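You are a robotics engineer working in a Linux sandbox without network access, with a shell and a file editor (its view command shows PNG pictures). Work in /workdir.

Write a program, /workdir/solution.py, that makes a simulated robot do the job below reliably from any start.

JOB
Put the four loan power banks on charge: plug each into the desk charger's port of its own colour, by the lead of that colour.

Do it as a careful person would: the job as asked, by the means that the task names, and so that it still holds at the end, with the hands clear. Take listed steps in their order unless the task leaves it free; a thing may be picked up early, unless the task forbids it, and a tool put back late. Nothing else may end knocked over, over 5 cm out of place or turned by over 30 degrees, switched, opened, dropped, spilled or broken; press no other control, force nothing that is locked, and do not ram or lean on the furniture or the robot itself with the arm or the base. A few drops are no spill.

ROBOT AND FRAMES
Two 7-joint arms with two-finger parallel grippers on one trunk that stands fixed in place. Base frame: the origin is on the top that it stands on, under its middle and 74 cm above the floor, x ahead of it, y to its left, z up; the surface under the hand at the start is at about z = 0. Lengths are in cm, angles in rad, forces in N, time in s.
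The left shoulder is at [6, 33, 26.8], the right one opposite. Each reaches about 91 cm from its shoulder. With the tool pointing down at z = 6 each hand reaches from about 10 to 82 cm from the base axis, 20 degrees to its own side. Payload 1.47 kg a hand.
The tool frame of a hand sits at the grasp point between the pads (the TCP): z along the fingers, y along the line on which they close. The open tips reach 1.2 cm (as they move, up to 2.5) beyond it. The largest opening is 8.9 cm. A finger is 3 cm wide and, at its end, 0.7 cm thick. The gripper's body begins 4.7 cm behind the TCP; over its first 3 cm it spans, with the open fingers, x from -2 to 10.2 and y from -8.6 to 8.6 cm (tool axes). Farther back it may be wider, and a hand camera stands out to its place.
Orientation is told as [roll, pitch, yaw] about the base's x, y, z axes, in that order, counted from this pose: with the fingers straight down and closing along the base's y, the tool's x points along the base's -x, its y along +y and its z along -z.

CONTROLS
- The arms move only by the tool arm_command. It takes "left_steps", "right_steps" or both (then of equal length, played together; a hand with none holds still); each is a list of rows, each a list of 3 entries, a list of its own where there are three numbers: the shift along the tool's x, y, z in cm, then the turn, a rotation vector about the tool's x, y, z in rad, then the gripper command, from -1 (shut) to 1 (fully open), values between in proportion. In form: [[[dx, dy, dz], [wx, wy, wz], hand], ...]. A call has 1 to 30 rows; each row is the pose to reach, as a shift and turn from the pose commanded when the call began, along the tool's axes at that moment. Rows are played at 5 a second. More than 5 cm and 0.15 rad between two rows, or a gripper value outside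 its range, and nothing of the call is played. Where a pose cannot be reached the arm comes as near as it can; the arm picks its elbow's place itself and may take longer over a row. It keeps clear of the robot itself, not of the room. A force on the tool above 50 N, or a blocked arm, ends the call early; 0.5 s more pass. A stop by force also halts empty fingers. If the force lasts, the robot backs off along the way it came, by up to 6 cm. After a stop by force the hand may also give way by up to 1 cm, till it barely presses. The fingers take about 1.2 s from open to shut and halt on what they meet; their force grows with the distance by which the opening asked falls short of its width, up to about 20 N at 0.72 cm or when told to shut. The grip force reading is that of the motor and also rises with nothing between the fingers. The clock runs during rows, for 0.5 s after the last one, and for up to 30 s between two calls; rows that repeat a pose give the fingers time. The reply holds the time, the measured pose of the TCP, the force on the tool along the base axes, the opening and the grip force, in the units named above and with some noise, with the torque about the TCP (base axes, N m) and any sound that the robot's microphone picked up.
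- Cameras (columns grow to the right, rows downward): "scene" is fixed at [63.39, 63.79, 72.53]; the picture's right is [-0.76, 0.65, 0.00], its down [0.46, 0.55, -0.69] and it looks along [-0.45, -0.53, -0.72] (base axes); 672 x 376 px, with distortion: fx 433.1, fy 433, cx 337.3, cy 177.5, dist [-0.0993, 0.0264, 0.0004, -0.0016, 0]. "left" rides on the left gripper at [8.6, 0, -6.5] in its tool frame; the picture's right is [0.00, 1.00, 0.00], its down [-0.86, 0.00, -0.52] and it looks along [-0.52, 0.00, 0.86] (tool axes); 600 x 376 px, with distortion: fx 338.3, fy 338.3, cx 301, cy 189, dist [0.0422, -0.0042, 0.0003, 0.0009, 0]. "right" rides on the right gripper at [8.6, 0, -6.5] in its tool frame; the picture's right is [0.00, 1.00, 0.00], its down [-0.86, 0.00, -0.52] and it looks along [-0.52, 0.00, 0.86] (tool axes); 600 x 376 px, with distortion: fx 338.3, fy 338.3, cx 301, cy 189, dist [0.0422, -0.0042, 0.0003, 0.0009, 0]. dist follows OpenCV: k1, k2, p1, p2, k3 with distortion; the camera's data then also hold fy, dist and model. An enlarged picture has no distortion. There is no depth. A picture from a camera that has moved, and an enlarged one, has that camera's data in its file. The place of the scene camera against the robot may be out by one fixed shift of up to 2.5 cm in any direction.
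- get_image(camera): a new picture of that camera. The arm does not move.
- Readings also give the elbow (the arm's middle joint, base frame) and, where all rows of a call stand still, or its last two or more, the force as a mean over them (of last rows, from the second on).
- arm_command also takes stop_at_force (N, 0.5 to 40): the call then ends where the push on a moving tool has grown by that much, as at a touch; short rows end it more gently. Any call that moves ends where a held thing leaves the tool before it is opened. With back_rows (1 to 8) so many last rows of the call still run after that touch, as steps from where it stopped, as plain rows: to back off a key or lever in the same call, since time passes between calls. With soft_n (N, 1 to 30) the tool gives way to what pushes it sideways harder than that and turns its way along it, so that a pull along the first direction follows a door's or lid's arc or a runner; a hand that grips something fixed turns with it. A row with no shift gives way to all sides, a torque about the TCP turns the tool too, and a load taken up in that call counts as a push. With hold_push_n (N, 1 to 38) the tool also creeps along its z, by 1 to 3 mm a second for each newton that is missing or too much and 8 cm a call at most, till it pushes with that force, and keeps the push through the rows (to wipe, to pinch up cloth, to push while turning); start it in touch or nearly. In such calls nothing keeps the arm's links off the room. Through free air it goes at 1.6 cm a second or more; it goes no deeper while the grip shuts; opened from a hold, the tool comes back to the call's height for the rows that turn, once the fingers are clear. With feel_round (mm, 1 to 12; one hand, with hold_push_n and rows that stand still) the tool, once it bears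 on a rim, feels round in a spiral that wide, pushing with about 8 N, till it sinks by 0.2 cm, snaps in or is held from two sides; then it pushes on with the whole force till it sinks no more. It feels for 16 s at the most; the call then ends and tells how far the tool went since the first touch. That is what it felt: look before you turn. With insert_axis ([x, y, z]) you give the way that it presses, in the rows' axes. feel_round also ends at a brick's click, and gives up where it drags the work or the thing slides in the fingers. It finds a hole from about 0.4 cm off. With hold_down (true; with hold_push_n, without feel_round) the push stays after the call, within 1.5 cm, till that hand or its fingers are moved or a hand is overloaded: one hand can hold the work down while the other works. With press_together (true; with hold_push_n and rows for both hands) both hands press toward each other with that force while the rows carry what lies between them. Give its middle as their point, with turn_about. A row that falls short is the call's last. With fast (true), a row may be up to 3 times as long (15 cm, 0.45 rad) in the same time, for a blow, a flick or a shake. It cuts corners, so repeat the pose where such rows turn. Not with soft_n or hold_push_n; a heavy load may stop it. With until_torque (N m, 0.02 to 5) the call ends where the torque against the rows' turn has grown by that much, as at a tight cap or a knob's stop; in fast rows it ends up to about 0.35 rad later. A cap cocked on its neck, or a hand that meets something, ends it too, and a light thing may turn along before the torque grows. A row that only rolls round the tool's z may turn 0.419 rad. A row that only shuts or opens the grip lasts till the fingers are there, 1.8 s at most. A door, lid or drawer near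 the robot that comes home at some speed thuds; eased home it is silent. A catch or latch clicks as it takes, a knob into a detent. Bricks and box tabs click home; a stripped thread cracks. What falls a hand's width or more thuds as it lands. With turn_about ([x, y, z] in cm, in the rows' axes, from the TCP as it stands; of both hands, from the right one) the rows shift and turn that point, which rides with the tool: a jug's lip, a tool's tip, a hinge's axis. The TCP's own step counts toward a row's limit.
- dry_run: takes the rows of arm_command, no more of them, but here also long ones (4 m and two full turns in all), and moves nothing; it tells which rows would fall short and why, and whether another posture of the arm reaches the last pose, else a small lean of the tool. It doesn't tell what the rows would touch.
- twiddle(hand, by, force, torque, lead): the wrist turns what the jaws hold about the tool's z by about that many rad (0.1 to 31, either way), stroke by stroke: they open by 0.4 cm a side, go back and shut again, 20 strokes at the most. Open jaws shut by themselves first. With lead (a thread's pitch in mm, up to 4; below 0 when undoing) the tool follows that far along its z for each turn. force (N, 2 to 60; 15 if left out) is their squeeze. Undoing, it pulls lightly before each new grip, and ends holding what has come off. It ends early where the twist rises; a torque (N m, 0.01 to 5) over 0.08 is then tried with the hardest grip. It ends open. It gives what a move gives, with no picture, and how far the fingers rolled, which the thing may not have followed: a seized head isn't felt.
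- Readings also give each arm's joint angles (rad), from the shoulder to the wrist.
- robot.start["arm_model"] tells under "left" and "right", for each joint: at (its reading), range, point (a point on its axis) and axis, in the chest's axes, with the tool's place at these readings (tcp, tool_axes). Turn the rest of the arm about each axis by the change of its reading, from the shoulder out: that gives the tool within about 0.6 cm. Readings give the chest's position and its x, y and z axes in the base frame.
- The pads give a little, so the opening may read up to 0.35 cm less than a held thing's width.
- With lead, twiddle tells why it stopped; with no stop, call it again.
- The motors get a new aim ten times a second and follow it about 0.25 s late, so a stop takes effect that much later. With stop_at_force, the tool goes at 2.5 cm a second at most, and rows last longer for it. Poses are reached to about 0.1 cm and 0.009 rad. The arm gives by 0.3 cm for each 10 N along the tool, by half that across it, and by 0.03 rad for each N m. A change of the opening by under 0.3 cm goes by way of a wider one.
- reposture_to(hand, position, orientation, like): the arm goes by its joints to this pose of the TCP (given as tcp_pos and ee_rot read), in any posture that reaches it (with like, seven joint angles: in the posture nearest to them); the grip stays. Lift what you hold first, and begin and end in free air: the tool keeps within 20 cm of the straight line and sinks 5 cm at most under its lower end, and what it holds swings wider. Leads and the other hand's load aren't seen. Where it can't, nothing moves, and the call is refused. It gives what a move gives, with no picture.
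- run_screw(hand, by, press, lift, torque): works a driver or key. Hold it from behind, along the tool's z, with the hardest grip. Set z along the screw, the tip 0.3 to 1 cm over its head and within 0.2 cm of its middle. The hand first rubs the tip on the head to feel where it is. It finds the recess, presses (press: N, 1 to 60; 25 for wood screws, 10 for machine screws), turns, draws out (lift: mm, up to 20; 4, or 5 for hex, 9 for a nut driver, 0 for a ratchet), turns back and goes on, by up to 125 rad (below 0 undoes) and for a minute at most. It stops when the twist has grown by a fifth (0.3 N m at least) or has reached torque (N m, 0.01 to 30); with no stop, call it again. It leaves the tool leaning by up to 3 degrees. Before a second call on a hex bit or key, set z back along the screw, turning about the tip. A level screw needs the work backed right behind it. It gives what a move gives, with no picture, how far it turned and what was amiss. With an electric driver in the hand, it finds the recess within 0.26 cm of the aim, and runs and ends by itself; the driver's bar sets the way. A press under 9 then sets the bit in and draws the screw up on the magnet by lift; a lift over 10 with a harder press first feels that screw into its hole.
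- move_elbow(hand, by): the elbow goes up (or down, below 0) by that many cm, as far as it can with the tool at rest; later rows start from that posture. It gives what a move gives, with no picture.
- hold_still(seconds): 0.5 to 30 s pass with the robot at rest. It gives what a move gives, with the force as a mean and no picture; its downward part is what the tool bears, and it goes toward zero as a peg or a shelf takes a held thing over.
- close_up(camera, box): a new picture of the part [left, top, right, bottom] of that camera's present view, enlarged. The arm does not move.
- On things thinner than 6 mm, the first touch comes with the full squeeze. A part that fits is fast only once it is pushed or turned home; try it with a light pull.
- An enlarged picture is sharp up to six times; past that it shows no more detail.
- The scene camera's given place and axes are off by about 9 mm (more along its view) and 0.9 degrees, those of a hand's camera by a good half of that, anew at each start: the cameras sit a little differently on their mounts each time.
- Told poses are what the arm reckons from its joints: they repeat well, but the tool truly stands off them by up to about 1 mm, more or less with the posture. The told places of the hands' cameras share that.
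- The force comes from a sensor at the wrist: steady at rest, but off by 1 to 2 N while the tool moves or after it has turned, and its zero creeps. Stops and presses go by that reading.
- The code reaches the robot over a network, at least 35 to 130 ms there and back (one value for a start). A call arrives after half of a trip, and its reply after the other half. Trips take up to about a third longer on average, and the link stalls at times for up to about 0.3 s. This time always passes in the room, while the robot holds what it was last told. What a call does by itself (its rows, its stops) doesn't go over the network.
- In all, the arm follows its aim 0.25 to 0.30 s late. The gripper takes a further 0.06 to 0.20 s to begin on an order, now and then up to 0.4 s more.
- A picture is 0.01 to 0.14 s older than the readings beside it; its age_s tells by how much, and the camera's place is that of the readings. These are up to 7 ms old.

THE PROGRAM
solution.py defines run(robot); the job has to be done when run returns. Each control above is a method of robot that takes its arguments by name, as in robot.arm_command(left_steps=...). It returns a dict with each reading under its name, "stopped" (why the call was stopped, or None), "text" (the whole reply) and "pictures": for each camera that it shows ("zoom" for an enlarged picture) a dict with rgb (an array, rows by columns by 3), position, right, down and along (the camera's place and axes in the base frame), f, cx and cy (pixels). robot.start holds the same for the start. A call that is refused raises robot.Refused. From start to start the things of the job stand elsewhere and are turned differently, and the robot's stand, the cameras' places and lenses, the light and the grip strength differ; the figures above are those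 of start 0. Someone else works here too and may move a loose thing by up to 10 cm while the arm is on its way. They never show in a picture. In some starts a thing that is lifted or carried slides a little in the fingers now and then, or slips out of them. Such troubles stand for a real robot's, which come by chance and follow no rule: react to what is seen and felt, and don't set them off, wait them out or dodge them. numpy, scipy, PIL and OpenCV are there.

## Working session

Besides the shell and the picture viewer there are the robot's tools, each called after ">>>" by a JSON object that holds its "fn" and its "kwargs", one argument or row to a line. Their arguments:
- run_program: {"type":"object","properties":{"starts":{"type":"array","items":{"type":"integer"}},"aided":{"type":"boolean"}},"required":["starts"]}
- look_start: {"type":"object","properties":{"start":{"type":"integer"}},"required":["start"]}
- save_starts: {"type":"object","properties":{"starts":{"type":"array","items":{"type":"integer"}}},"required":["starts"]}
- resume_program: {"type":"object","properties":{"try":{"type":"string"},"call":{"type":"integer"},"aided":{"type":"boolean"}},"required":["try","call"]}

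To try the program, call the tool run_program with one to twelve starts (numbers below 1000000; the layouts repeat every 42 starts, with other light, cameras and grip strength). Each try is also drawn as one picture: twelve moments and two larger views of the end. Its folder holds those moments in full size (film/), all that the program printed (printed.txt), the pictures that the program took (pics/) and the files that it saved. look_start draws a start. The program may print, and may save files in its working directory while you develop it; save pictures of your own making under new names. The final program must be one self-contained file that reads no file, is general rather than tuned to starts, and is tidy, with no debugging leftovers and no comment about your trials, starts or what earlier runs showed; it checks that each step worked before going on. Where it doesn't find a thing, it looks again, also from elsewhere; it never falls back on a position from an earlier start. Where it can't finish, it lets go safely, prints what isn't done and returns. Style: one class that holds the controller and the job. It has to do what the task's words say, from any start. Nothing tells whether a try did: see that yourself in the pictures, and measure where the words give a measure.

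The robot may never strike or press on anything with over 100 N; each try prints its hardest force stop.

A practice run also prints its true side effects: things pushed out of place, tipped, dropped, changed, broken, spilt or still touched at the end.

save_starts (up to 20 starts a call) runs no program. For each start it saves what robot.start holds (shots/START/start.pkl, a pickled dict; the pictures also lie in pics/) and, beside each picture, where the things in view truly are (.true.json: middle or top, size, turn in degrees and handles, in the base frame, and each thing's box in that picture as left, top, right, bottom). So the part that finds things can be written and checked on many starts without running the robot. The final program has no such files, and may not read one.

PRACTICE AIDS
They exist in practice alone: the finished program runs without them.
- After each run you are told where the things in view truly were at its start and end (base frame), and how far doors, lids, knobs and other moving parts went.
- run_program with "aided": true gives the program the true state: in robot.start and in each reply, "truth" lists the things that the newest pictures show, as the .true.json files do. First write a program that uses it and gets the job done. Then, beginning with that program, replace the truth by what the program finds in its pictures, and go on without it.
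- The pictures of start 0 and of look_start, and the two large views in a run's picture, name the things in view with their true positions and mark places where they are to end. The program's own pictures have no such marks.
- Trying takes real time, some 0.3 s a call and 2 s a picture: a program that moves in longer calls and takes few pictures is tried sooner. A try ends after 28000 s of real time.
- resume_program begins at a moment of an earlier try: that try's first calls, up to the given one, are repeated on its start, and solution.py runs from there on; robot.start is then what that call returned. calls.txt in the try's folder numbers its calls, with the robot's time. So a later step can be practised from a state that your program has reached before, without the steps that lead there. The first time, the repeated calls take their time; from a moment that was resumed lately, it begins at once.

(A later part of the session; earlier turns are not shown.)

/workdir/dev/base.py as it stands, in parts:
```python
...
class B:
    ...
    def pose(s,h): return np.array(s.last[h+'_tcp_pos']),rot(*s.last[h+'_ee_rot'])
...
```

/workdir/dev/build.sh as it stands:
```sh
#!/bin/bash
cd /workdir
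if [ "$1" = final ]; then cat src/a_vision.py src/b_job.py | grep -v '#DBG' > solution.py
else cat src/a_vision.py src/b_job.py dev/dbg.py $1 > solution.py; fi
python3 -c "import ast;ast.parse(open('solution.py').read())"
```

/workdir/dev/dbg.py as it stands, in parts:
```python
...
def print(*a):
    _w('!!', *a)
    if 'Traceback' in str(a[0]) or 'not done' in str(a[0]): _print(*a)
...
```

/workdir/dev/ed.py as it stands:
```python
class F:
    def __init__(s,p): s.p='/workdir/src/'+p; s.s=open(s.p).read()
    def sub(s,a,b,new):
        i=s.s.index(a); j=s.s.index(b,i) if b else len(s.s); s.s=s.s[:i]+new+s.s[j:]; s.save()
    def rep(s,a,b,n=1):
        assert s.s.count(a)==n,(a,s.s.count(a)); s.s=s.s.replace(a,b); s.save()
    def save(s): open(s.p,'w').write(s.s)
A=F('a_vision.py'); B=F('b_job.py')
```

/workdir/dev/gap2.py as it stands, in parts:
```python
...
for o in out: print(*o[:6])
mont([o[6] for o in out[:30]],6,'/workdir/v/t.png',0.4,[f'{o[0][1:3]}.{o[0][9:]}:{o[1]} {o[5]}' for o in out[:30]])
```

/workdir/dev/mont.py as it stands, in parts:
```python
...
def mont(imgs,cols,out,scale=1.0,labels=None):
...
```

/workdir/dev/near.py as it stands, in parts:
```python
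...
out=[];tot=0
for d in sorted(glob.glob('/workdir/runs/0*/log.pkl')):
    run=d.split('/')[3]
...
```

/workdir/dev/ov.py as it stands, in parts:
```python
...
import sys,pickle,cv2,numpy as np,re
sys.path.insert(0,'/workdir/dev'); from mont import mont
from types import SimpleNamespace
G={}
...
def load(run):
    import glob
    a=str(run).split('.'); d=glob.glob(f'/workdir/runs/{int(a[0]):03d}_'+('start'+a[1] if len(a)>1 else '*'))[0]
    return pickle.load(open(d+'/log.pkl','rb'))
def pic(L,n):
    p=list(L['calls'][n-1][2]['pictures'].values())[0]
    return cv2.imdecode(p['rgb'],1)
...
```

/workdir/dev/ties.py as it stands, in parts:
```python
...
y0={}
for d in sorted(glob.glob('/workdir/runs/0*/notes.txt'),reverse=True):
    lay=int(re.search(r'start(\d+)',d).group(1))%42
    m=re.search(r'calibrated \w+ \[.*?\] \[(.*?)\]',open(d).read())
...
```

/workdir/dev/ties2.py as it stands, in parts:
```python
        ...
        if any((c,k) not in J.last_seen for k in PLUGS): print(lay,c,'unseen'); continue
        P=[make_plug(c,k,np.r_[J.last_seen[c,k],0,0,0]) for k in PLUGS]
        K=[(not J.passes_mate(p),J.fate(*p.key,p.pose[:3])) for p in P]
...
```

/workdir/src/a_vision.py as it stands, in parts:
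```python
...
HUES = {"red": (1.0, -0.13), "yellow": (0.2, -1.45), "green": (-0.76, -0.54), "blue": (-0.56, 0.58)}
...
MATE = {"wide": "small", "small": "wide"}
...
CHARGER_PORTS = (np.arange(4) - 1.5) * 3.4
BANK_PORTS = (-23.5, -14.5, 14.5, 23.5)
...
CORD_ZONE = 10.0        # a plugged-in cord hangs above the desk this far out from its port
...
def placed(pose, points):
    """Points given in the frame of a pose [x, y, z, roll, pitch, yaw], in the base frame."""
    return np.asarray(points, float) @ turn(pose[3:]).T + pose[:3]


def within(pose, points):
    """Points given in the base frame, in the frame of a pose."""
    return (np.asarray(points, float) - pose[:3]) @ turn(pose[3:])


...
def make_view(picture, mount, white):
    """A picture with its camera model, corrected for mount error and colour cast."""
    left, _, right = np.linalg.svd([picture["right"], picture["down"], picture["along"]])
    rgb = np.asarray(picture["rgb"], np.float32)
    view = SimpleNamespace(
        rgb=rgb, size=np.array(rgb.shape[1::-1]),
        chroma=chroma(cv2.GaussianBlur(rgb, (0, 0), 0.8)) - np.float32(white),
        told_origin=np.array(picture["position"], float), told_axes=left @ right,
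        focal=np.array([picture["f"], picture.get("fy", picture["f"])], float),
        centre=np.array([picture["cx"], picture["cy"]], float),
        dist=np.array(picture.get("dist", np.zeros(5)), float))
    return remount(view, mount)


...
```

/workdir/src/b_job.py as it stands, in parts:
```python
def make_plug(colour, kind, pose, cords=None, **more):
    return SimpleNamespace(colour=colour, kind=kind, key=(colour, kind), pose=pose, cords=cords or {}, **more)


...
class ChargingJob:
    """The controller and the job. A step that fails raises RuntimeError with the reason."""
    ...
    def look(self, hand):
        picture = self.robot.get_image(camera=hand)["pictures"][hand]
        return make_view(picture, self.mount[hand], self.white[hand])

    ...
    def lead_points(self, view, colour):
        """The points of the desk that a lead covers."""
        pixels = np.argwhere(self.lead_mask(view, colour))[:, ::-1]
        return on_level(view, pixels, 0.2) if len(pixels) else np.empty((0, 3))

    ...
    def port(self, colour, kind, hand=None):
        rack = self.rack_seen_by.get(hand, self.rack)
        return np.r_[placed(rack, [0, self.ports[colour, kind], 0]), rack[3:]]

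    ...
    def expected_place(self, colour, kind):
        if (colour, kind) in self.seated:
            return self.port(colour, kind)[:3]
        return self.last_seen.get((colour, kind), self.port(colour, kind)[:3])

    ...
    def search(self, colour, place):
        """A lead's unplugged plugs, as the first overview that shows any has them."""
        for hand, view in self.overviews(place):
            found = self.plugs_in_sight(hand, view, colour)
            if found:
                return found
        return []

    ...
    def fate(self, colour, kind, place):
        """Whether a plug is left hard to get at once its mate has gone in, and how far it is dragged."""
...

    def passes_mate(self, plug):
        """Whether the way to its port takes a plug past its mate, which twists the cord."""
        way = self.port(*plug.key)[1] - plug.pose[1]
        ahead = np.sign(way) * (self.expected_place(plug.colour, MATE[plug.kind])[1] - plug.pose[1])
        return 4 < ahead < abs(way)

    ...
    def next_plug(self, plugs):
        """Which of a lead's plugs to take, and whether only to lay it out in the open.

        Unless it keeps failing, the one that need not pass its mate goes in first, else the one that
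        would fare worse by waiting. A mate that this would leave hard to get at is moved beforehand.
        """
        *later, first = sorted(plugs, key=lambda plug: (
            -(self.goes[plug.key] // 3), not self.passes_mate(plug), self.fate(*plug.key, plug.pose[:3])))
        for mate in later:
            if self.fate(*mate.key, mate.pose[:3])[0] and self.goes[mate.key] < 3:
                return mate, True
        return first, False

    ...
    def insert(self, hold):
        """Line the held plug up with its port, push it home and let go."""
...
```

>>> {"fn": "run_program", "kwargs": {
  "starts": [34,76,118,160,42034,84076,126118,168160,150223,31],
  "aided": true
}}

```text
start 34: the program ran to its end; ended at 559 s after 447 calls; force stops 0; side effects: none; picture: runs/043_start34/film.png
truly, at the start (base frame, cm): blue charging lead middle [41.2, 45.1, 0.2]; wide blue plug middle [52.9, 42.5, 0.5], turned -118.0 degrees; small blue plug middle [50.0, 37.2, 0.4], turned -118.0 degrees; red charging lead middle [33.0, 2.3, 0.2]; wide red plug middle [31.8, 9.4, 0.5], turned 27.0 degrees; small red plug middle [37.2, 12.0, 0.4], turned 27.0 degrees; yellow charging lead middle [25.3, -7.1, 0.2]; wide yellow plug middle [31.2, -17.5, 0.5], turned -165.0 degrees; small yellow plug middle [25.3, -18.9, 0.4], turned -165.0 degrees; green charging lead middle [32.9, -41.3, 0.2]; wide green plug middle [44.3, -37.5, 0.5], turned -87.0 degrees; small green plug middle [44.5, -43.5, 0.4], turned -87.0 degrees
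truly, at the end (base frame, cm): blue charging lead middle [30.3, -10.1, 1.8]; wide blue plug middle [41.8, -5.1, 4.2], turned -90.0 degrees; small blue plug middle [41.6, -14.5, 4.2], turned -90.0 degrees; red charging lead middle [35.3, 10.1, 2.5]; wide red plug middle [41.8, 1.7, 4.2], turned -90.0 degrees; small red plug middle [41.6, 23.5, 4.2], turned -90.0 degrees; yellow charging lead middle [32.4, 11.1, 2.2]; wide yellow plug middle [41.8, 5.1, 4.2], turned -90.0 degrees; small yellow plug middle [41.6, 14.5, 4.2], turned -90.0 degrees; green charging lead middle [30.7, -12.5, 1.7]; wide green plug middle [41.8, -1.7, 4.2], turned -90.0 degrees; small green plug middle [41.6, -23.5, 4.2], turned -90.0 degrees
seated 8 real 1003 cpu 20

start 76: the program ran to its end; ended at 916 s after 684 calls; force stops 0; side effects: none; picture: runs/043_start76/film.png
truly, at the start (base frame, cm): blue charging lead middle [41.2, 45.2, 0.2]; wide blue plug middle [52.9, 42.5, 0.5], turned -117.0 degrees; small blue plug middle [49.9, 37.2, 0.4], turned -118.0 degrees; red charging lead middle [33.0, 2.3, 0.2]; wide red plug middle [31.8, 9.4, 0.5], turned 27.0 degrees; small red plug middle [37.2, 12.0, 0.4], turned 27.0 degrees; yellow charging lead middle [25.3, -7.1, 0.2]; wide yellow plug middle [31.2, -17.5, 0.5], turned -165.0 degrees; small yellow plug middle [25.3, -18.9, 0.4], turned -165.0 degrees; green charging lead middle [32.9, -41.2, 0.2]; wide green plug middle [44.3, -37.5, 0.5], turned -87.0 degrees; small green plug middle [44.5, -43.5, 0.4], turned -87.0 degrees
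truly, at the end (base frame, cm): blue charging lead middle [30.3, -9.3, 1.8]; wide blue plug middle [41.8, -5.1, 4.2], turned -90.0 degrees; small blue plug middle [41.6, -14.5, 4.2], turned -90.0 degrees; red charging lead middle [33.6, 12.3, 2.9]; wide red plug middle [41.8, 1.7, 4.2], turned -90.0 degrees; small red plug middle [41.6, 23.5, 4.2], turned 90.0 degrees; yellow charging lead middle [33.0, 10.3, 1.8]; wide yellow plug middle [41.8, 5.1, 4.2], turned -90.0 degrees; small yellow plug middle [41.6, 14.5, 4.2], turned -90.0 degrees; green charging lead middle [30.7, -12.5, 1.6]; wide green plug middle [41.8, -1.7, 4.2], turned -90.0 degrees; small green plug middle [41.6, -23.5, 4.2], turned -90.0 degrees
seated 8 real 1445 cpu 29

start 118: the program ran to its end; ended at 522 s after 426 calls; force stops 0; side effects: none; picture: runs/043_start118/film.png
truly, at the start (base frame, cm): blue charging lead middle [41.2, 45.1, 0.2]; wide blue plug middle [52.9, 42.5, 0.5], turned -118.0 degrees; small blue plug middle [50.0, 37.2, 0.4], turned -118.0 degrees; red charging lead middle [33.0, 2.3, 0.2]; wide red plug middle [31.8, 9.4, 0.5], turned 27.0 degrees; small red plug middle [37.2, 12.0, 0.4], turned 27.0 degrees; yellow charging lead middle [25.3, -7.1, 0.2]; wide yellow plug middle [31.2, -17.5, 0.5], turned -165.0 degrees; small yellow plug middle [25.3, -18.9, 0.4], turned -165.0 degrees; green charging lead middle [32.9, -41.3, 0.2]; wide green plug middle [44.3, -37.5, 0.5], turned -87.0 degrees; small green plug middle [44.5, -43.5, 0.4], turned -87.0 degrees
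truly, at the end (base frame, cm): blue charging lead middle [30.3, -10.1, 1.8]; wide blue plug middle [41.8, -5.1, 4.2], turned -90.0 degrees; small blue plug middle [41.6, -14.5, 4.2], turned -90.0 degrees; red charging lead middle [36.3, 15.1, 3.0]; wide red plug middle [41.8, 1.7, 4.2], turned -91.0 degrees; small red plug middle [41.6, 23.5, 4.2], turned -90.0 degrees; yellow charging lead middle [32.5, 11.3, 2.1]; wide yellow plug middle [41.8, 5.1, 4.2], turned -90.0 degrees; small yellow plug middle [41.6, 14.5, 4.2], turned -90.0 degrees; green charging lead middle [30.7, -12.4, 1.6]; wide green plug middle [41.8, -1.7, 4.2], turned -90.0 degrees; small green plug middle [41.6, -23.5, 4.1], turned -90.0 degrees
seated 8 real 972 cpu 18

start 160: the program ran to its end; ended at 475 s after 406 calls; force stops 0; side effects: none; picture: runs/043_start160/film.png
truly, at the start (base frame, cm): blue charging lead middle [41.2, 45.2, 0.2]; wide blue plug middle [52.9, 42.5, 0.5], turned -117.0 degrees; small blue plug middle [49.9, 37.2, 0.4], turned -118.0 degrees; red charging lead middle [33.0, 2.3, 0.2]; wide red plug middle [31.8, 9.4, 0.5], turned 27.0 degrees; small red plug middle [37.2, 12.0, 0.4], turned 27.0 degrees; yellow charging lead middle [25.3, -7.1, 0.2]; wide yellow plug middle [31.2, -17.5, 0.5], turned -165.0 degrees; small yellow plug middle [25.3, -18.9, 0.4], turned -165.0 degrees; green charging lead middle [32.9, -41.2, 0.2]; wide green plug middle [44.3, -37.5, 0.5], turned -87.0 degrees; small green plug middle [44.5, -43.5, 0.4], turned -87.0 degrees
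truly, at the end (base frame, cm): blue charging lead middle [30.3, -10.2, 1.8]; wide blue plug middle [41.8, -5.1, 4.2], turned -90.0 degrees; small blue plug middle [41.6, -14.5, 4.2], turned -90.0 degrees; red charging lead middle [35.9, 10.3, 2.7]; wide red plug middle [41.8, 1.7, 4.2], turned -90.0 degrees; small red plug middle [41.6, 23.5, 4.2], turned -90.0 degrees; yellow charging lead middle [32.5, 11.2, 2.1]; wide yellow plug middle [41.8, 5.1, 4.2], turned -90.0 degrees; small yellow plug middle [41.6, 14.5, 4.2], turned -90.0 degrees; green charging lead middle [30.7, -12.4, 1.6]; wide green plug middle [41.8, -1.7, 4.2], turned -90.0 degrees; small green plug middle [41.6, -23.5, 4.1], turned -90.0 degrees
seated 8 real 864 cpu 18

start 42034: the program ran to its end; ended at 536 s after 407 calls; force stops 0; side effects: none; picture: runs/043_start42034/film.png
truly, at the start (base frame, cm): blue charging lead middle [41.2, 45.2, 0.2]; wide blue plug middle [52.9, 42.5, 0.5], turned -117.0 degrees; small blue plug middle [49.9, 37.2, 0.4], turned -118.0 degrees; red charging lead middle [33.0, 2.3, 0.2]; wide red plug middle [31.8, 9.4, 0.5], turned 27.0 degrees; small red plug middle [37.2, 12.0, 0.4], turned 27.0 degrees; yellow charging lead middle [25.3, -7.1, 0.2]; wide yellow plug middle [31.2, -17.5, 0.5], turned -165.0 degrees; small yellow plug middle [25.3, -18.9, 0.4], turned -165.0 degrees; green charging lead middle [32.9, -41.2, 0.2]; wide green plug middle [44.3, -37.5, 0.5], turned -87.0 degrees; small green plug middle [44.5, -43.5, 0.4], turned -87.0 degrees
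truly, at the end (base frame, cm): blue charging lead middle [30.3, -10.1, 1.8]; wide blue plug middle [41.8, -5.1, 4.2], turned -90.0 degrees; small blue plug middle [41.6, -14.5, 4.2], turned -90.0 degrees; red charging lead middle [38.2, 8.1, 2.6]; wide red plug middle [41.8, 1.7, 4.2], turned 90.0 degrees; small red plug middle [41.6, 23.5, 4.2], turned -90.0 degrees; yellow charging lead middle [32.5, 11.2, 2.2]; wide yellow plug middle [41.8, 5.1, 4.2], turned -90.0 degrees; small yellow plug middle [41.6, 14.5, 4.2], turned -90.0 degrees; green charging lead middle [30.7, -12.5, 1.7]; wide green plug middle [41.8, -1.7, 4.2], turned -90.0 degrees; small green plug middle [41.6, -23.5, 4.2], turned -90.0 degrees
seated 8 real 966 cpu 18

start 84076: the program ran to its end; ended at 676 s after 539 calls; force stops 0; side effects: none; picture: runs/043_start84076/film.png
truly, at the start (base frame, cm): blue charging lead middle [41.2, 45.1, 0.2]; wide blue plug middle [52.9, 42.5, 0.5], turned -118.0 degrees; small blue plug middle [50.0, 37.2, 0.4], turned -118.0 degrees; red charging lead middle [33.0, 2.3, 0.2]; wide red plug middle [31.8, 9.4, 0.5], turned 27.0 degrees; small red plug middle [37.2, 12.0, 0.4], turned 27.0 degrees; yellow charging lead middle [25.3, -7.1, 0.2]; wide yellow plug middle [31.2, -17.5, 0.5], turned -165.0 degrees; small yellow plug middle [25.3, -18.9, 0.4], turned -165.0 degrees; green charging lead middle [32.9, -41.3, 0.2]; wide green plug middle [44.3, -37.5, 0.5], turned -87.0 degrees; small green plug middle [44.5, -43.5, 0.4], turned -87.0 degrees
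truly, at the end (base frame, cm): blue charging lead middle [32.0, -8.6, 2.4]; wide blue plug middle [41.8, -5.1, 4.2], turned 90.0 degrees; small blue plug middle [41.6, -14.5, 4.2], turned -90.0 degrees; red charging lead middle [35.2, 9.7, 3.2]; wide red plug middle [41.8, 1.7, 4.2], turned -90.0 degrees; small red plug middle [41.6, 23.5, 4.2], turned -90.0 degrees; yellow charging lead middle [32.6, 11.2, 2.0]; wide yellow plug middle [41.8, 5.1, 4.2], turned -90.0 degrees; small yellow plug middle [41.6, 14.5, 4.2], turned -90.0 degrees; green charging lead middle [30.8, -12.5, 1.5]; wide green plug middle [41.8, -1.7, 4.2], turned -90.0 degrees; small green plug middle [41.6, -23.5, 4.2], turned -90.0 degrees
seated 8 real 1149 cpu 22

start 126118: the program ran to its end; ended at 477 s after 401 calls; force stops 0; side effects: none; picture: runs/043_start126118/film.png
truly, at the start (base frame, cm): blue charging lead middle [41.2, 45.1, 0.2]; wide blue plug middle [52.9, 42.5, 0.5], turned -118.0 degrees; small blue plug middle [50.0, 37.2, 0.4], turned -118.0 degrees; red charging lead middle [33.0, 2.3, 0.2]; wide red plug middle [31.8, 9.4, 0.5], turned 27.0 degrees; small red plug middle [37.2, 12.0, 0.4], turned 27.0 degrees; yellow charging lead middle [25.3, -7.1, 0.2]; wide yellow plug middle [31.2, -17.5, 0.5], turned -165.0 degrees; small yellow plug middle [25.3, -18.9, 0.4], turned -165.0 degrees; green charging lead middle [32.9, -41.3, 0.2]; wide green plug middle [44.3, -37.5, 0.5], turned -87.0 degrees; small green plug middle [44.5, -43.5, 0.4], turned -87.0 degrees
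truly, at the end (base frame, cm): blue charging lead middle [30.3, -10.2, 1.8]; wide blue plug middle [41.8, -5.1, 4.2], turned -90.0 degrees; small blue plug middle [41.6, -14.5, 4.2], turned -90.0 degrees; red charging lead middle [36.1, 10.4, 2.7]; wide red plug middle [41.8, 1.7, 4.2], turned -90.0 degrees; small red plug middle [41.6, 23.5, 4.2], turned -90.0 degrees; yellow charging lead middle [32.5, 11.3, 2.1]; wide yellow plug middle [41.8, 5.1, 4.2], turned -90.0 degrees; small yellow plug middle [41.6, 14.5, 4.2], turned -90.0 degrees; green charging lead middle [30.7, -12.4, 1.6]; wide green plug middle [41.8, -1.7, 4.2], turned -90.0 degrees; small green plug middle [41.6, -23.5, 4.2], turned -90.0 degrees
seated 8 real 870 cpu 17

start 168160: the program ran to its end; ended at 634 s after 508 calls; force stops 0; side effects: none; picture: runs/043_start168160/film.png
truly, at the start (base frame, cm): blue charging lead middle [41.2, 45.2, 0.2]; wide blue plug middle [52.9, 42.5, 0.5], turned -117.0 degrees; small blue plug middle [49.9, 37.2, 0.4], turned -118.0 degrees; red charging lead middle [33.0, 2.3, 0.2]; wide red plug middle [31.8, 9.4, 0.5], turned 27.0 degrees; small red plug middle [37.2, 12.0, 0.4], turned 27.0 degrees; yellow charging lead middle [25.3, -7.1, 0.2]; wide yellow plug middle [31.2, -17.5, 0.5], turned -165.0 degrees; small yellow plug middle [25.3, -18.9, 0.4], turned -165.0 degrees; green charging lead middle [32.9, -41.2, 0.2]; wide green plug middle [44.3, -37.5, 0.5], turned -87.0 degrees; small green plug middle [44.5, -43.5, 0.4], turned -87.0 degrees
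truly, at the end (base frame, cm): blue charging lead middle [30.3, -10.2, 1.8]; wide blue plug middle [41.8, -5.1, 4.2], turned -90.0 degrees; small blue plug middle [41.6, -14.5, 4.2], turned -90.0 degrees; red charging lead middle [34.6, 9.8, 2.2]; wide red plug middle [41.8, 1.7, 4.2], turned -90.0 degrees; small red plug middle [41.6, 23.5, 4.2], turned -90.0 degrees; yellow charging lead middle [32.2, 10.5, 2.3]; wide yellow plug middle [41.8, 5.1, 4.2], turned -90.0 degrees; small yellow plug middle [41.6, 14.5, 4.2], turned -90.0 degrees; green charging lead middle [30.7, -12.5, 1.7]; wide green plug middle [41.8, -1.7, 4.2], turned -90.0 degrees; small green plug middle [41.6, -23.5, 4.2], turned -90.0 degrees
seated 8 real 1126 cpu 20

start 150223: the program ran to its end; ended at 725 s after 550 calls; force stops 0; side effects: none; picture: runs/043_start150223/film.png
truly, at the start (base frame, cm): blue charging lead middle [43.7, 32.3, 0.2]; wide blue plug middle [55.1, 35.7, 0.5], turned -88.0 degrees; small blue plug middle [55.2, 29.7, 0.4], turned -88.0 degrees; red charging lead middle [30.7, -3.5, 0.2]; wide red plug middle [34.0, 8.0, 0.5], turned -31.0 degrees; small red plug middle [39.1, 4.8, 0.4], turned -31.0 degrees; yellow charging lead middle [41.4, -7.3, 4.0]; wide yellow plug middle [38.3, -18.3, 0.5], turned 144.0 degrees; small yellow plug middle [33.6, -14.6, 0.4], turned 144.0 degrees; green charging lead middle [31.1, -53.1, 0.2]; wide green plug middle [41.9, -48.0, 0.5], turned -79.0 degrees; small green plug middle [42.8, -53.9, 0.4], turned -79.0 degrees
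truly, at the end (base frame, cm): blue charging lead middle [30.2, -15.5, 1.8]; wide blue plug middle [41.8, -10.1, 4.2], turned -90.0 degrees; small blue plug middle [41.6, -19.5, 4.2], turned -90.0 degrees; red charging lead middle [30.9, 7.2, 1.6]; wide red plug middle [41.8, -3.3, 4.2], turned 90.0 degrees; small red plug middle [41.6, 18.5, 4.1], turned -90.0 degrees; yellow charging lead middle [35.5, 10.5, 1.6]; wide yellow plug middle [41.8, 0.1, 4.2], turned 90.0 degrees; small yellow plug middle [41.6, 9.5, 4.2], turned -90.0 degrees; green charging lead middle [30.7, -17.5, 1.7]; wide green plug middle [41.8, -6.7, 4.2], turned -90.0 degrees; small green plug middle [41.6, -28.5, 4.2], turned -90.0 degrees
seated 8 real 1187 cpu 22

start 31: the program ran to its end; ended at 527 s after 447 calls; force stops 0; side effects: none; picture: runs/043_start31/film.png
truly, at the start (base frame, cm): blue charging lead middle [43.7, 32.3, 0.2]; wide blue plug middle [55.1, 35.7, 0.5], turned -88.0 degrees; small blue plug middle [55.2, 29.7, 0.4], turned -88.0 degrees; red charging lead middle [30.7, -3.5, 0.2]; wide red plug middle [34.0, 8.0, 0.5], turned -31.0 degrees; small red plug middle [39.1, 4.8, 0.4], turned -31.0 degrees; yellow charging lead middle [41.4, -7.3, 4.0]; wide yellow plug middle [38.3, -18.3, 0.5], turned 144.0 degrees; small yellow plug middle [33.6, -14.6, 0.4], turned 144.0 degrees; green charging lead middle [31.1, -53.1, 0.2]; wide green plug middle [41.9, -48.0, 0.5], turned -79.0 degrees; small green plug middle [42.8, -53.9, 0.4], turned -79.0 degrees
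truly, at the end (base frame, cm): blue charging lead middle [30.2, -15.6, 2.7]; wide blue plug middle [41.8, -10.1, 4.2], turned -90.0 degrees; small blue plug middle [41.6, -19.5, 4.2], turned -90.0 degrees; red charging lead middle [34.6, 2.3, 2.9]; wide red plug middle [41.8, -3.3, 4.2], turned -90.0 degrees; small red plug middle [41.6, 18.5, 4.2], turned -90.0 degrees; yellow charging lead middle [32.9, 7.6, 3.6]; wide yellow plug middle [41.8, 0.1, 4.2], turned -90.0 degrees; small yellow plug middle [41.6, 9.5, 4.2], turned -90.0 degrees; green charging lead middle [30.8, -17.5, 1.5]; wide green plug middle [41.8, -6.7, 4.2], turned -90.0 degrees; small green plug middle [41.6, -28.5, 4.2], turned -90.0 degrees
seated 8 real 972 cpu 18
```

```bash
cd /workdir; python3 dev/story.py 43 | sed -E 's/ (lean|r|z|h|m)-?[0-9.]+//g; s/ \| [0-9]+:g[sw] .*//' | cut -c1-900
```

```text
43_start118 522s: rs | 101:rw L x2.0 o1.61 LAY | 127:rw L x-1.4 o1.61 LAY | rw | yw | ys
start126118 477s: rs | 104:rw L x2.0 o1.65 LAY | rw | yw | ys
start150223 725s: 73:rs L x2.1 o1.25 LAY | rs | 115:TUG | 125:rw L x-2.3 o0.23 LAY | 150:TUG | 153: <attempt red failed: the fingers do not get down far enough> | 175:TUG | 185:rw L x-3.6 o0.26 LAY | rw | ys | 293:yw L x2.0 o0.89 HAND1.65 IN
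43_start160 475s: rs | 101:rw L x2.0 o1.6 LAY | 124:rw L x-1.4 o1.6 LAY | rw | yw | ys
start168160 634s: rs | 106:rw R x2.0 o1.63 LAY | 119:TUG | 129:rw L x-3.2 o0.28 LAY | 156:rw R x-1.4 o1.61 LAY | 174:TUG | 179:rw R x-3.1 o0.23 LAY | 212:rw R x-1.4 o1.61 LAY | rw | yw | ys
043_start31 527s: rs | 106:rw L x2.0 o1.6 LAY | rw | ys | 206:yw R x0.8 o1.68 IN
043_start34 559s: rs | 104:rw L x2.0 o1.63 LAY | 116:TUG | 126:rw L x-2.9 o0.31 LAY | 152:TUG | 162:rw L x-3.1 o0.24 LAY | rw | yw | ys
_start42034 536s: rs | 104:rw R x2.0 o1.73 LAY | 117:TUG | 122:rw L x2.6 o0.29 LAY | rw | yw | ys
043_start76 916s: rs | 100:rw L x2.0 o1.6 LAY | 112:TUG | 122:rw L x-2.9 o0.29 LAY | 148:rw L x-1.4 o1.6 LAY | 175:rw L x0.8 o0.29 <attempt red failed: the grip missed: the fingers shut to 0.29 cm> | 198:TUG | 203:rw L x2.2 o0.29 <RD pop> | 203:rw L x2.2 LAY | 212: <small red plug: it does not sit flush in its port> | 234:rs L x2.1 o1.32 LAY | 261:rs R x2.1 o0.79 <P stopped in row 8 (right hand): the held thing left the tool; the comma> | 261: <attempt red failed: the right hand did not get through: stopped in row 8> | 303:rs R x2.1 o0.79 HAND1.24 IN | 324:rw L x-1.4 o1.6 LAY | yw | ys
_start84076 676s: rs | 101:rw L x2.0 o1.72 LAY | 113:TUG | 116: <attempt red failed: the fingers do not get down far enough> | 125:TUG | 130:rw L x3.5 o0.24 LAY | 154: <attempt red failed: the fingers do not get down far enough> | 163:TUG | 166: <attempt red failed: the fingers do not get down far enough> | yw | ys
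```

```bash
cd /workdir && cat > dev/near2.py <<'E'
import sys,glob; sys.path.insert(0,'/workdir/dev')
from ov import *
from collections import defaultdict
R=defaultdict(list)
for d in sorted(glob.glob('/workdir/runs/0*/log.pkl')):
    run=d.split('/')[3]
    if int(run[:3])<21 or int(run[:3]) in (25,26,27): continue
    L=pickle.load(open(d,'rb'))
    if not isinstance(L,dict): continue
    lay=int(re.search(r'start(\d+)',d).group(1))%42
    txt=open(d.replace('log.pkl','notes.txt')).read()
    for c in G['HUES']:
        m=re.search(r'\[(\d+) \d+s\] seated %s (\w+)'%c,txt)
        if not m: continue
        for N in L['notes']:
            if N['args'][0]=='inspect' and N['args'][1]==c and N['n']>int(m.group(1)) and isinstance(N.get('points'),dict):
                dist=np.sort(np.r_[np.linalg.norm(N['points'][c]-N['plug'][0][:3],axis=1),[9]*6])[5]
                R[lay,c].append((m.group(2)[0],round(float(dist),1))); break
for k in sorted(R):
    if min(x[1] for x in R[k])<3.2: print(k,R[k])
print(sorted(set(range(42))-{k[0] for k in R}))
pickle.dump(dict(R),open('/workdir/dev/near2.pkl','wb'))
E
python3 dev/near2.py
```

```text
(2, 'blue') [('w', 3.0), ('s', 9.0), ('s', 9.0), ('s', 9.0), ('s', 9.0), ('s', 9.0), ('s', 9.0), ('s', 9.0), ('s', 9.0)]
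(4, 'green') [('s', 2.9), ('w', 9.0), ('w', 9.0)]
(9, 'red') [('s', 1.8), ('s', 2.2), ('s', 2.1)]
(10, 'blue') [('w', 2.6), ('s', 9.0)]
(13, 'blue') [('w', 1.3)]
(18, 'green') [('s', 1.9), ('w', 9.0), ('w', 9.0)]
(22, 'yellow') [('s', 1.9), ('s', 1.8)]
(23, 'blue') [('w', 3.1), ('s', 9.0)]
(23, 'green') [('s', 2.1), ('w', 9.0)]
(29, 'red') [('s', 1.1), ('s', 1.5)]
(31, 'red') [('s', 1.5), ('s', 1.2), ('s', 1.1), ('s', 1.4)]
(34, 'red') [('s', 1.3), ('s', 1.3), ('s', 1.3), ('s', 1.3), ('s', 1.2), ('s', 1.2), ('s', 1.3), ('s', 1.2), ('s', 1.3), ('s', 1.3), ('s', 1.3)]
[]
```

```bash
cd /workdir && cat > dev/ba.py <<'E'
import sys,glob; sys.path.insert(0,'/workdir/dev')
from ov import *
want=[(int(a.split(':')[0]),a.split(':')[1]) for a in sys.argv[1:]]
ims=[];names=[]
for lay,c in want:
    for d in sorted(glob.glob('/workdir/runs/0*/log.pkl'),reverse=True):
        run=d.split('/')[3]
        if int(run[:3]) in range(25,37) and int(run[:3])!=28 or int(re.search(r'start(\d+)',d).group(1))%42!=lay: continue
        L=pickle.load(open(d,'rb')); txt=open(d.replace('log.pkl','notes.txt')).read()
        n=int(re.search(r'\[(\d+) \d+s\] seated %s (\w+)'%c,txt).group(1))
        g=[i+1 for i,x in enumerate(L['calls']) if x[0]=='get_image']
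        for k in (max(i for i in g if i<n),min(i for i in g if i>n)):
            ims.append(pic(L,k)[:320]); names.append(f'{run} L{lay} {c}:{k}')
        break
mont(ims,4,'/workdir/v/t.png',0.7,names)
E
python3 dev/ba.py 9:red 22:yellow 29:red 31:red 13:blue 22:red 4:red 24:red
```

```text
(no output)
```

View /workdir/v/t.png

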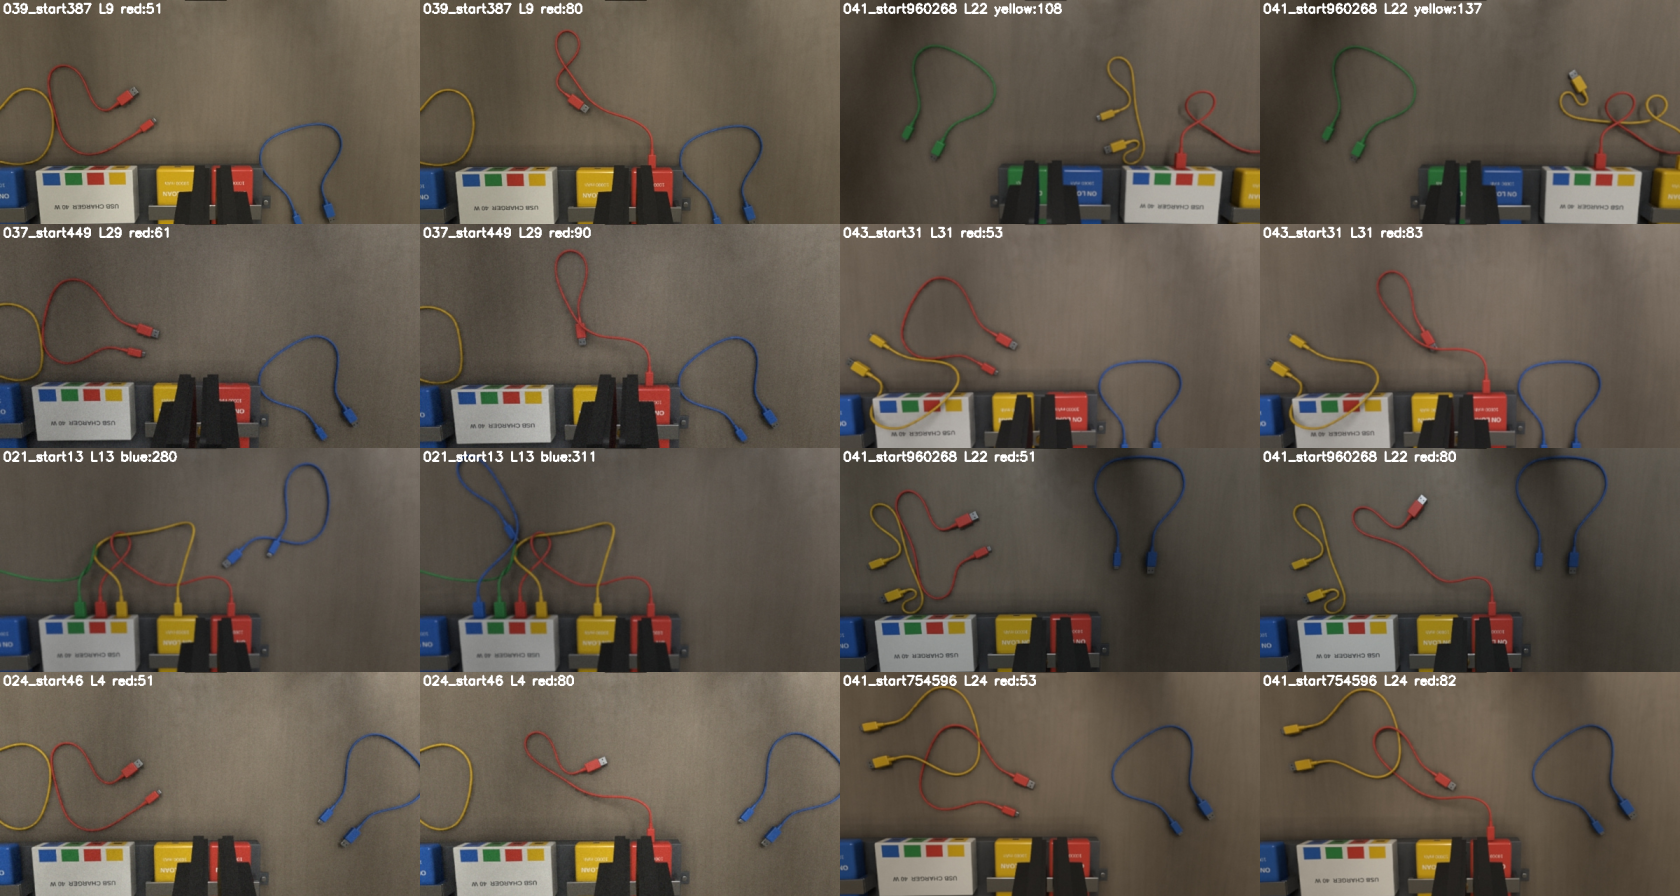

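```bash
cd /workdir && cat > dev/pred.py <<'E'
import sys,glob,json; sys.path.insert(0,'/workdir/dev')
from ov import *
globals().update({k:v for k,v in G.items() if not k.startswith('__')})
out=[];done=set()
for d in sorted(glob.glob('/workdir/runs/0*/log.pkl'),reverse=True):
    run=d.split('/')[3]
    if int(run[:3])<21 or int(run[:3]) in range(25,37) and int(run[:3])!=28: continue
    lay=int(re.search(r'start(\d+)',d).group(1))%42
    if lay in done: continue
    done.add(lay)
    L=pickle.load(open(d,'rb')); txt=open(d.replace('log.pkl','notes.txt')).read()
    cal={m.group(1):[np.array(m.group(i).split(),float) for i in (2,3,4)] for m in re.finditer(r'calibrated (\w+) \[(.*?)\] \[(.*?)\] \[(.*?)\]',txt)}
    J=ChargingJob.__new__(ChargingJob); J.rack=cal['left'][1]; J.seated=set(); J.goes=Counter(); J.rack_seen_by={}
    J.ports={(c,'wide'):y for c,y in zip(['blue','green','red','yellow'],CHARGER_PORTS)}
    J.ports.update({(c,'small'):y for c,y in zip(['green','blue','yellow','red'],BANK_PORTS)})
    g=[i+1 for i,x in enumerate(L['calls']) if x[0]=='get_image']
    for c in HUES:
        m=re.search(r'\[(\d+) \d+s\] seated %s (\w+)'%c,txt); n=int(m.group(1))
        k=max(i for i in g if i<n and L['calls'][i-1][2]['pictures'][L['calls'][i-1][1]['camera']]['position'][2]>30)
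        hand=L['calls'][k-1][1]['camera']; p=dict(L['calls'][k-1][2]['pictures'][hand],rgb=pic(L,k)[...,::-1])
        pts=J.lead_points(make_view(p,cal[hand][0],cal[hand][2]),c)
        P={}
        for N in L['notes']:
            a=N['args']
            if a[0]=='spot' and a[1]==c and k<N['n']<n and a[5]<0.065 and (a[3] not in P or a[5]<P[a[3]][1]): P[a[3]]=(a[4],a[5])
        dist=None
        for N in L['notes']:
            if N['args'][0]=='inspect' and N['args'][1]==c and N['n']>n:
                dist=np.sort(np.r_[np.linalg.norm(N['points'][c]-N['plug'][0][:3],axis=1),[9]*6])[5]; break
        out.append((lay,c,run,J.rack,J.ports,pts,{k:v[0] for k,v in P.items()},m.group(2),dist))
pickle.dump(out,open('/workdir/dev/pred.pkl','wb'))
E
python3 dev/pred.py; cat > dev/pred2.py <<'E'
import sys,glob,json; sys.path.insert(0,'/workdir/dev')
from ov import *
globals().update({k:v for k,v in G.items() if not k.startswith('__')})
for lay,c,run,rack,ports,pts,P,first,dist in sorted(pickle.load(open('/workdir/dev/pred.pkl','rb')),key=lambda o:(o[1],o[0])):
    if len(P)<2: continue
    J=ChargingJob.__new__(ChargingJob); J.rack=rack; J.seated=set(); J.goes=Counter(); J.rack_seen_by={}; J.ports=ports
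    J.last_seen={(c,k):P[k][:3] for k in P}
    Q=[make_plug(c,k,P[k]) for k in (first,MATE[first])]
    K=[(not J.passes_mate(p),J.fate(*p.key,p.pose[:3])) for p in Q]
    if K[0]!=K[1] and not (c=='red' or dist<3.2): continue
    o=[]
    for p,m in (Q,Q[::-1]):
        top=pts[pts[:,0].argmin(),:2]; H=placed(J.port(*p.key),[-6,0,0])[:2]
        line=np.linspace(top,H,100); i=np.linalg.norm(line-m.pose[:2],axis=1).argmin()
        o.append(round(float(np.linalg.norm(line[i]-m.pose[:2])*np.sign(line[i][0]-m.pose[0])),1))
    print(lay,c,'tie' if K[0]==K[1] else K,first,round(dist,1),o)
E
python3 dev/pred2.py
```

```text
13 blue [(True, (False, np.float64(8.840793597944788))), (False, (False, np.float64(6.480178170276041)))] wide 1.3 [-10.6, -10.3]
0 red tie small 9.0 [4.2, -13.2]
1 red tie small 4.1 [0.8, -17.2]
2 red tie small 9.0 [4.6, -17.0]
3 red tie small 9.0 [2.1, 10.3]
4 red tie small 4.6 [-0.8, 8.4]
5 red tie small 9.0 [-1.4, -5.9]
6 red tie small 9.0 [0.6, -4.4]
7 red tie small 9.0 [-1.3, -5.8]
8 red tie small 9.0 [2.3, -5.2]
9 red tie small 2.1 [-1.8, 7.0]
10 red tie small 9.0 [5.2, -14.9]
11 red tie small 9.0 [-0.8, -6.7]
12 red tie small 9.0 [-1.1, -6.4]
13 red tie small 9.0 [0.5, 8.5]
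14 red tie small 9.0 [-0.7, 6.7]
15 red tie small 9.0 [6.0, -15.3]
16 red tie small 9.0 [-1.2, -4.5]
17 red tie small 9.0 [3.3, -13.5]
18 red tie small 9.0 [0.5, -10.2]
19 red tie small 9.0 [2.6, -15.3]
20 red tie small 9.0 [3.7, -15.9]
21 red tie small 9.0 [3.1, -13.7]
22 red tie small 9.0 [-0.2, 7.4]
23 red tie small 9.0 [-1.3, -6.2]
24 red tie small 3.5 [-1.6, -11.2]
25 red tie small 9.0 [5.3, -15.6]
26 red tie small 9.0 [2.6, -13.3]
27 red tie small 9.0 [2.0, -14.9]
28 red tie small 9.0 [-1.1, -5.3]
29 red [(True, (True, 0)), (True, (False, 0))] small 1.5 [-3.5, -5.4]
30 red tie small 4.9 [-1.0, -9.5]
31 red tie small 1.4 [-3.7, -8.2]
32 red tie small 9.0 [2.4, -5.0]
33 red [(True, (True, 0)), (True, (False, 0))] wide 9.0 [-16.6, 2.1]
34 red tie small 1.3 [-3.9, -10.0]
35 red tie small 9.0 [1.0, -13.1]
36 red tie small 9.0 [4.0, -11.1]
37 red [(True, (True, 0)), (True, (False, 0))] wide 9.0 [-6.8, -0.3]
38 red tie small 9.0 [4.3, -9.0]
39 red [(True, (True, 0)), (True, (False, 0))] wide 9.0 [-17.1, 3.3]
40 red tie small 9.0 [-1.1, -5.3]
41 red tie small 9.0 [0.8, -12.8]
0 yellow tie small 9.0 [-15.6, -14.6]
5 yellow tie small 9.0 [-14.6, -11.5]
10 yellow tie small 9.0 [-15.0, -13.6]
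12 yellow tie small 9.0 [-6.5, -0.4]
13 yellow tie small 9.0 [-14.9, -12.4]
14 yellow tie small 9.0 [-6.2, -0.5]
19 yellow tie small 9.0 [-14.4, -11.7]
21 yellow tie small 9.0 [-14.2, -6.6]
22 yellow tie small 1.8 [-13.3, -8.3]
24 yellow tie small 9.0 [-15.4, -12.6]
25 yellow tie small 9.0 [-15.6, 12.0]
26 yellow tie small 9.0 [-14.4, -7.6]
31 yellow tie small 9.0 [-6.5, -0.8]
33 yellow tie small 9.0 [-17.8, -14.0]
37 yellow tie small 9.0 [-16.1, -12.7]
38 yellow tie small 9.0 [-16.6, -14.2]
40 yellow tie small 9.0 [-6.6, -0.6]
```

```bash
cd /workdir && PYTHONPATH=dev python3 - <<'E'
from ed import *
B.rep('''    def passes_mate(self, plug):''','''    def outlook(self, plug):
        """A plug's fate where it lies. A cord drawn out from between it and the rack comes to lie on it."""
        hard, drag = self.fate(*plug.key, plug.pose[:3])
        mate = plug.colour, MATE[plug.kind]
        (x, _, _), (mate_x, way, _) = within(self.port(*mate), [plug.pose[:3], self.expected_place(*mate)])
        return hard or bool(not drag and abs(way) > 11 and -CORD_ZONE - 2.5 < x < mate_x - 2), drag

    def passes_mate(self, plug):''')
B.rep('''not self.passes_mate(plug), self.fate(*plug.key, plug.pose[:3])))''','''not self.passes_mate(plug), self.outlook(plug)))''')
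B.rep('''            if self.fate(*mate.key, mate.pose[:3])[0] and''','''            if self.outlook(mate)[0] and''')
E
python3 - <<'E'
s=open('/workdir/dev/ties2.py').read()
s=s[:s.index('        K=[(')]+'''        if any(J.outlook(p)!=J.fate(*p.key,p.pose[:3]) for p in P):
            n,st=J.next_plug(P)
            print(lay,c,[(p.kind,J.passes_mate(p),J.outlook(p),within(J.port(*p.key),p.pose[:3])[:2].round(1).tolist()) for p in P],n.kind,st)
'''
open('/workdir/dev/ties3.py','w').write(s)
E
python3 dev/ties3.py; dev/build.sh
```

```text
0 yellow [('wide', np.False_, (False, 0), [-3.4, -14.5]), ('small', np.False_, (True, 0), [-8.4, -27.2])] small False
1 yellow [('wide', np.False_, (True, np.float64(6.407913549117318)), [-3.5, -26.4]), ('small', np.False_, (True, 0), [-9.1, -33.5])] small True
2 yellow [('wide', np.False_, (True, np.float64(8.831029095338053)), [-5.4, -29.1]), ('small', np.False_, (True, 0), [-11.4, -38.8])] small True
2 green [('wide', np.False_, (True, 0), [-11.2, -39.3]), ('small', np.True_, (False, np.float64(14.765523057756333)), [-8.6, -22.9])] wide False
3 yellow [('wide', np.False_, (True, np.float64(5.722717442000949)), [-3.0, -25.6]), ('small', np.False_, (True, 0), [-8.8, -36.4])] small True
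4 red [('wide', np.False_, (True, 0), [-12.2, 5.0]), ('small', np.False_, (False, 0), [-7.3, -13.3])] wide False
8 yellow [('wide', np.False_, (True, np.float64(10.208670914390396)), [-4.8, -30.5]), ('small', np.False_, (True, 0), [-10.5, -38.0])] small True
8 green [('wide', np.False_, (True, 0), [-10.5, -39.5]), ('small', np.True_, (False, np.float64(14.922278074816575)), [-7.8, -23.1])] wide False
9 red [('wide', np.False_, (True, 0), [-11.8, 3.9]), ('small', np.False_, (False, 0), [-6.8, -14.4])] wide False
9 yellow [('wide', np.False_, (True, np.float64(11.72321004502821)), [-5.1, -32.0]), ('small', np.False_, (True, 0), [-10.1, -38.1])] small True
10 yellow [('wide', np.False_, (False, 0), [-4.2, -12.9]), ('small', np.False_, (True, 0), [-9.5, -24.2])] small False
13 red [('wide', np.False_, (True, 0), [-12.0, 11.3]), ('small', np.False_, (False, 0), [-6.2, -13.0])] wide False
20 yellow [('wide', np.False_, (False, np.float64(1.493674366244715)), [-6.8, -21.9]), ('small', np.False_, (True, 0), [-12.4, -33.4])] small False
21 yellow [('wide', np.False_, (False, 0), [-3.2, -14.5]), ('small', np.False_, (True, 0), [-8.3, -20.7])] small False
22 yellow [('wide', np.False_, (False, 0), [-2.6, -13.2]), ('small', np.False_, (True, 0), [-8.3, -24.5])] small False
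23 yellow [('wide', np.False_, (True, np.float64(10.746512218839051)), [-5.0, -31.0]), ('small', np.False_, (True, 0), [-10.5, -37.9])] small True
27 green [('wide', np.False_, (True, 0), [1.1, -34.3]), ('small', np.True_, (True, np.float64(11.738469422990939)), [4.7, -17.3])] small True
28 yellow [('wide', np.False_, (True, np.float64(3.548030359471177)), [-3.6, -23.5]), ('small', np.False_, (True, 0), [-9.3, -34.7])] small True
28 green [('wide', np.False_, (True, 0), [1.4, -33.6]), ('small', np.True_, (True, np.float64(11.30406446101884)), [4.9, -16.7])] small True
29 red [('wide', np.False_, (True, 0), [-8.5, 7.8]), ('small', np.False_, (True, 0), [-2.9, -16.1])] wide True
30 green [('wide', np.False_, (True, 0), [-0.8, -40.1]), ('small', np.True_, (True, np.float64(16.89911661660529)), [2.4, -23.4])] small True
31 red [('wide', np.False_, (True, 0), [-8.4, 11.2]), ('small', np.False_, (False, 0), [-3.3, -13.8])] wide False
31 yellow [('wide', np.False_, (False, 0), [-4.1, -18.5]), ('small', np.False_, (True, 0), [-8.8, -24.2])] small False
32 green [('wide', np.False_, (True, 0), [8.4, -38.5]), ('small', np.True_, (True, np.float64(18.771536217347098)), [10.8, -22.3])] small True
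33 yellow [('wide', np.False_, (False, np.float64(0.31185281370969165)), [-2.2, -19.9]), ('small', np.False_, (True, 0), [-8.2, -28.4])] small False
34 red [('wide', np.False_, (True, 0), [-10.7, 7.6]), ('small', np.False_, (False, 0), [-5.3, -11.6])] wide False
35 green [('wide', np.False_, (True, 0), [-3.2, -40.3]), ('small', np.True_, (True, np.float64(16.39500717679266)), [0.3, -23.4])] small True
36 green [('wide', np.False_, (True, 0), [-2.4, -41.3]), ('small', np.True_, (True, np.float64(17.61192675504958)), [0.8, -24.6])] small True
41 green [('wide', np.False_, (True, 0), [-8.4, -36.2]), ('small', np.True_, (True, np.float64(11.351029425165791)), [-4.8, -19.2])] small True
```

```bash
cd /workdir && PYTHONPATH=dev python3 - <<'E'
from ed import *
B.sub('''    def outlook(self, plug):''','''    def passes_mate(self, plug):''','''    def outlook(self, plug):
        """A plug's fate where it lies; a cord drawn out from between it and the rack would cover it."""
        hard, drag = self.fate(*plug.key, plug.pose[:3])
        mate = plug.colour, MATE[plug.kind]
        port = self.port(*mate)
        (x, _, _), (mate_x, way, _) = within(port, [plug.pose[:3], self.expected_place(*mate)])
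        drawn_past = abs(way) > 11 and within(plug.pose, port[:3])[0] > 0 and not drag
        return hard or bool(drawn_past and -CORD_ZONE - 2.5 < x < mate_x - 2), drag

''')
E
python3 dev/ties3.py | cut -c1-12,150-; dev/build.sh
```

```text
0 yellow [('
1 yellow [('
2 yellow [('
2 green [('w
3 yellow [('
4 red [('wid
8 yellow [('
8 green [('w
9 red [('wid
9 yellow [('
10 yellow [(
13 red [('wi
20 yellow [(
21 yellow [(
22 yellow [(
23 yellow [(
28 yellow [(
29 red [('wi
30 green [('
31 red [('wi
31 yellow [(
33 yellow [(
34 red [('wi
35 green [('
36 green [('
41 green [('
```

```bash
cd /workdir && sed -i "s/np.r_\[J.last_seen\[c,k\],0,0,0\]/np.r_[J.last_seen[c,k],0,0,np.radians(T[f'{k} {c} plug']['yaw']+90)]/; s/print(lay,c,\[.*for p in P\],n.kind,st)/print(lay,c,n.kind,st)/" dev/ties3.py; python3 dev/ties3.py
```

```text
2 green wide False
4 red wide False
8 green wide False
9 red wide False
13 red wide False
27 green small True
28 green small True
29 red wide True
30 green small True
31 red wide False
34 red wide False
35 green small True
36 green small True
41 green small True
```

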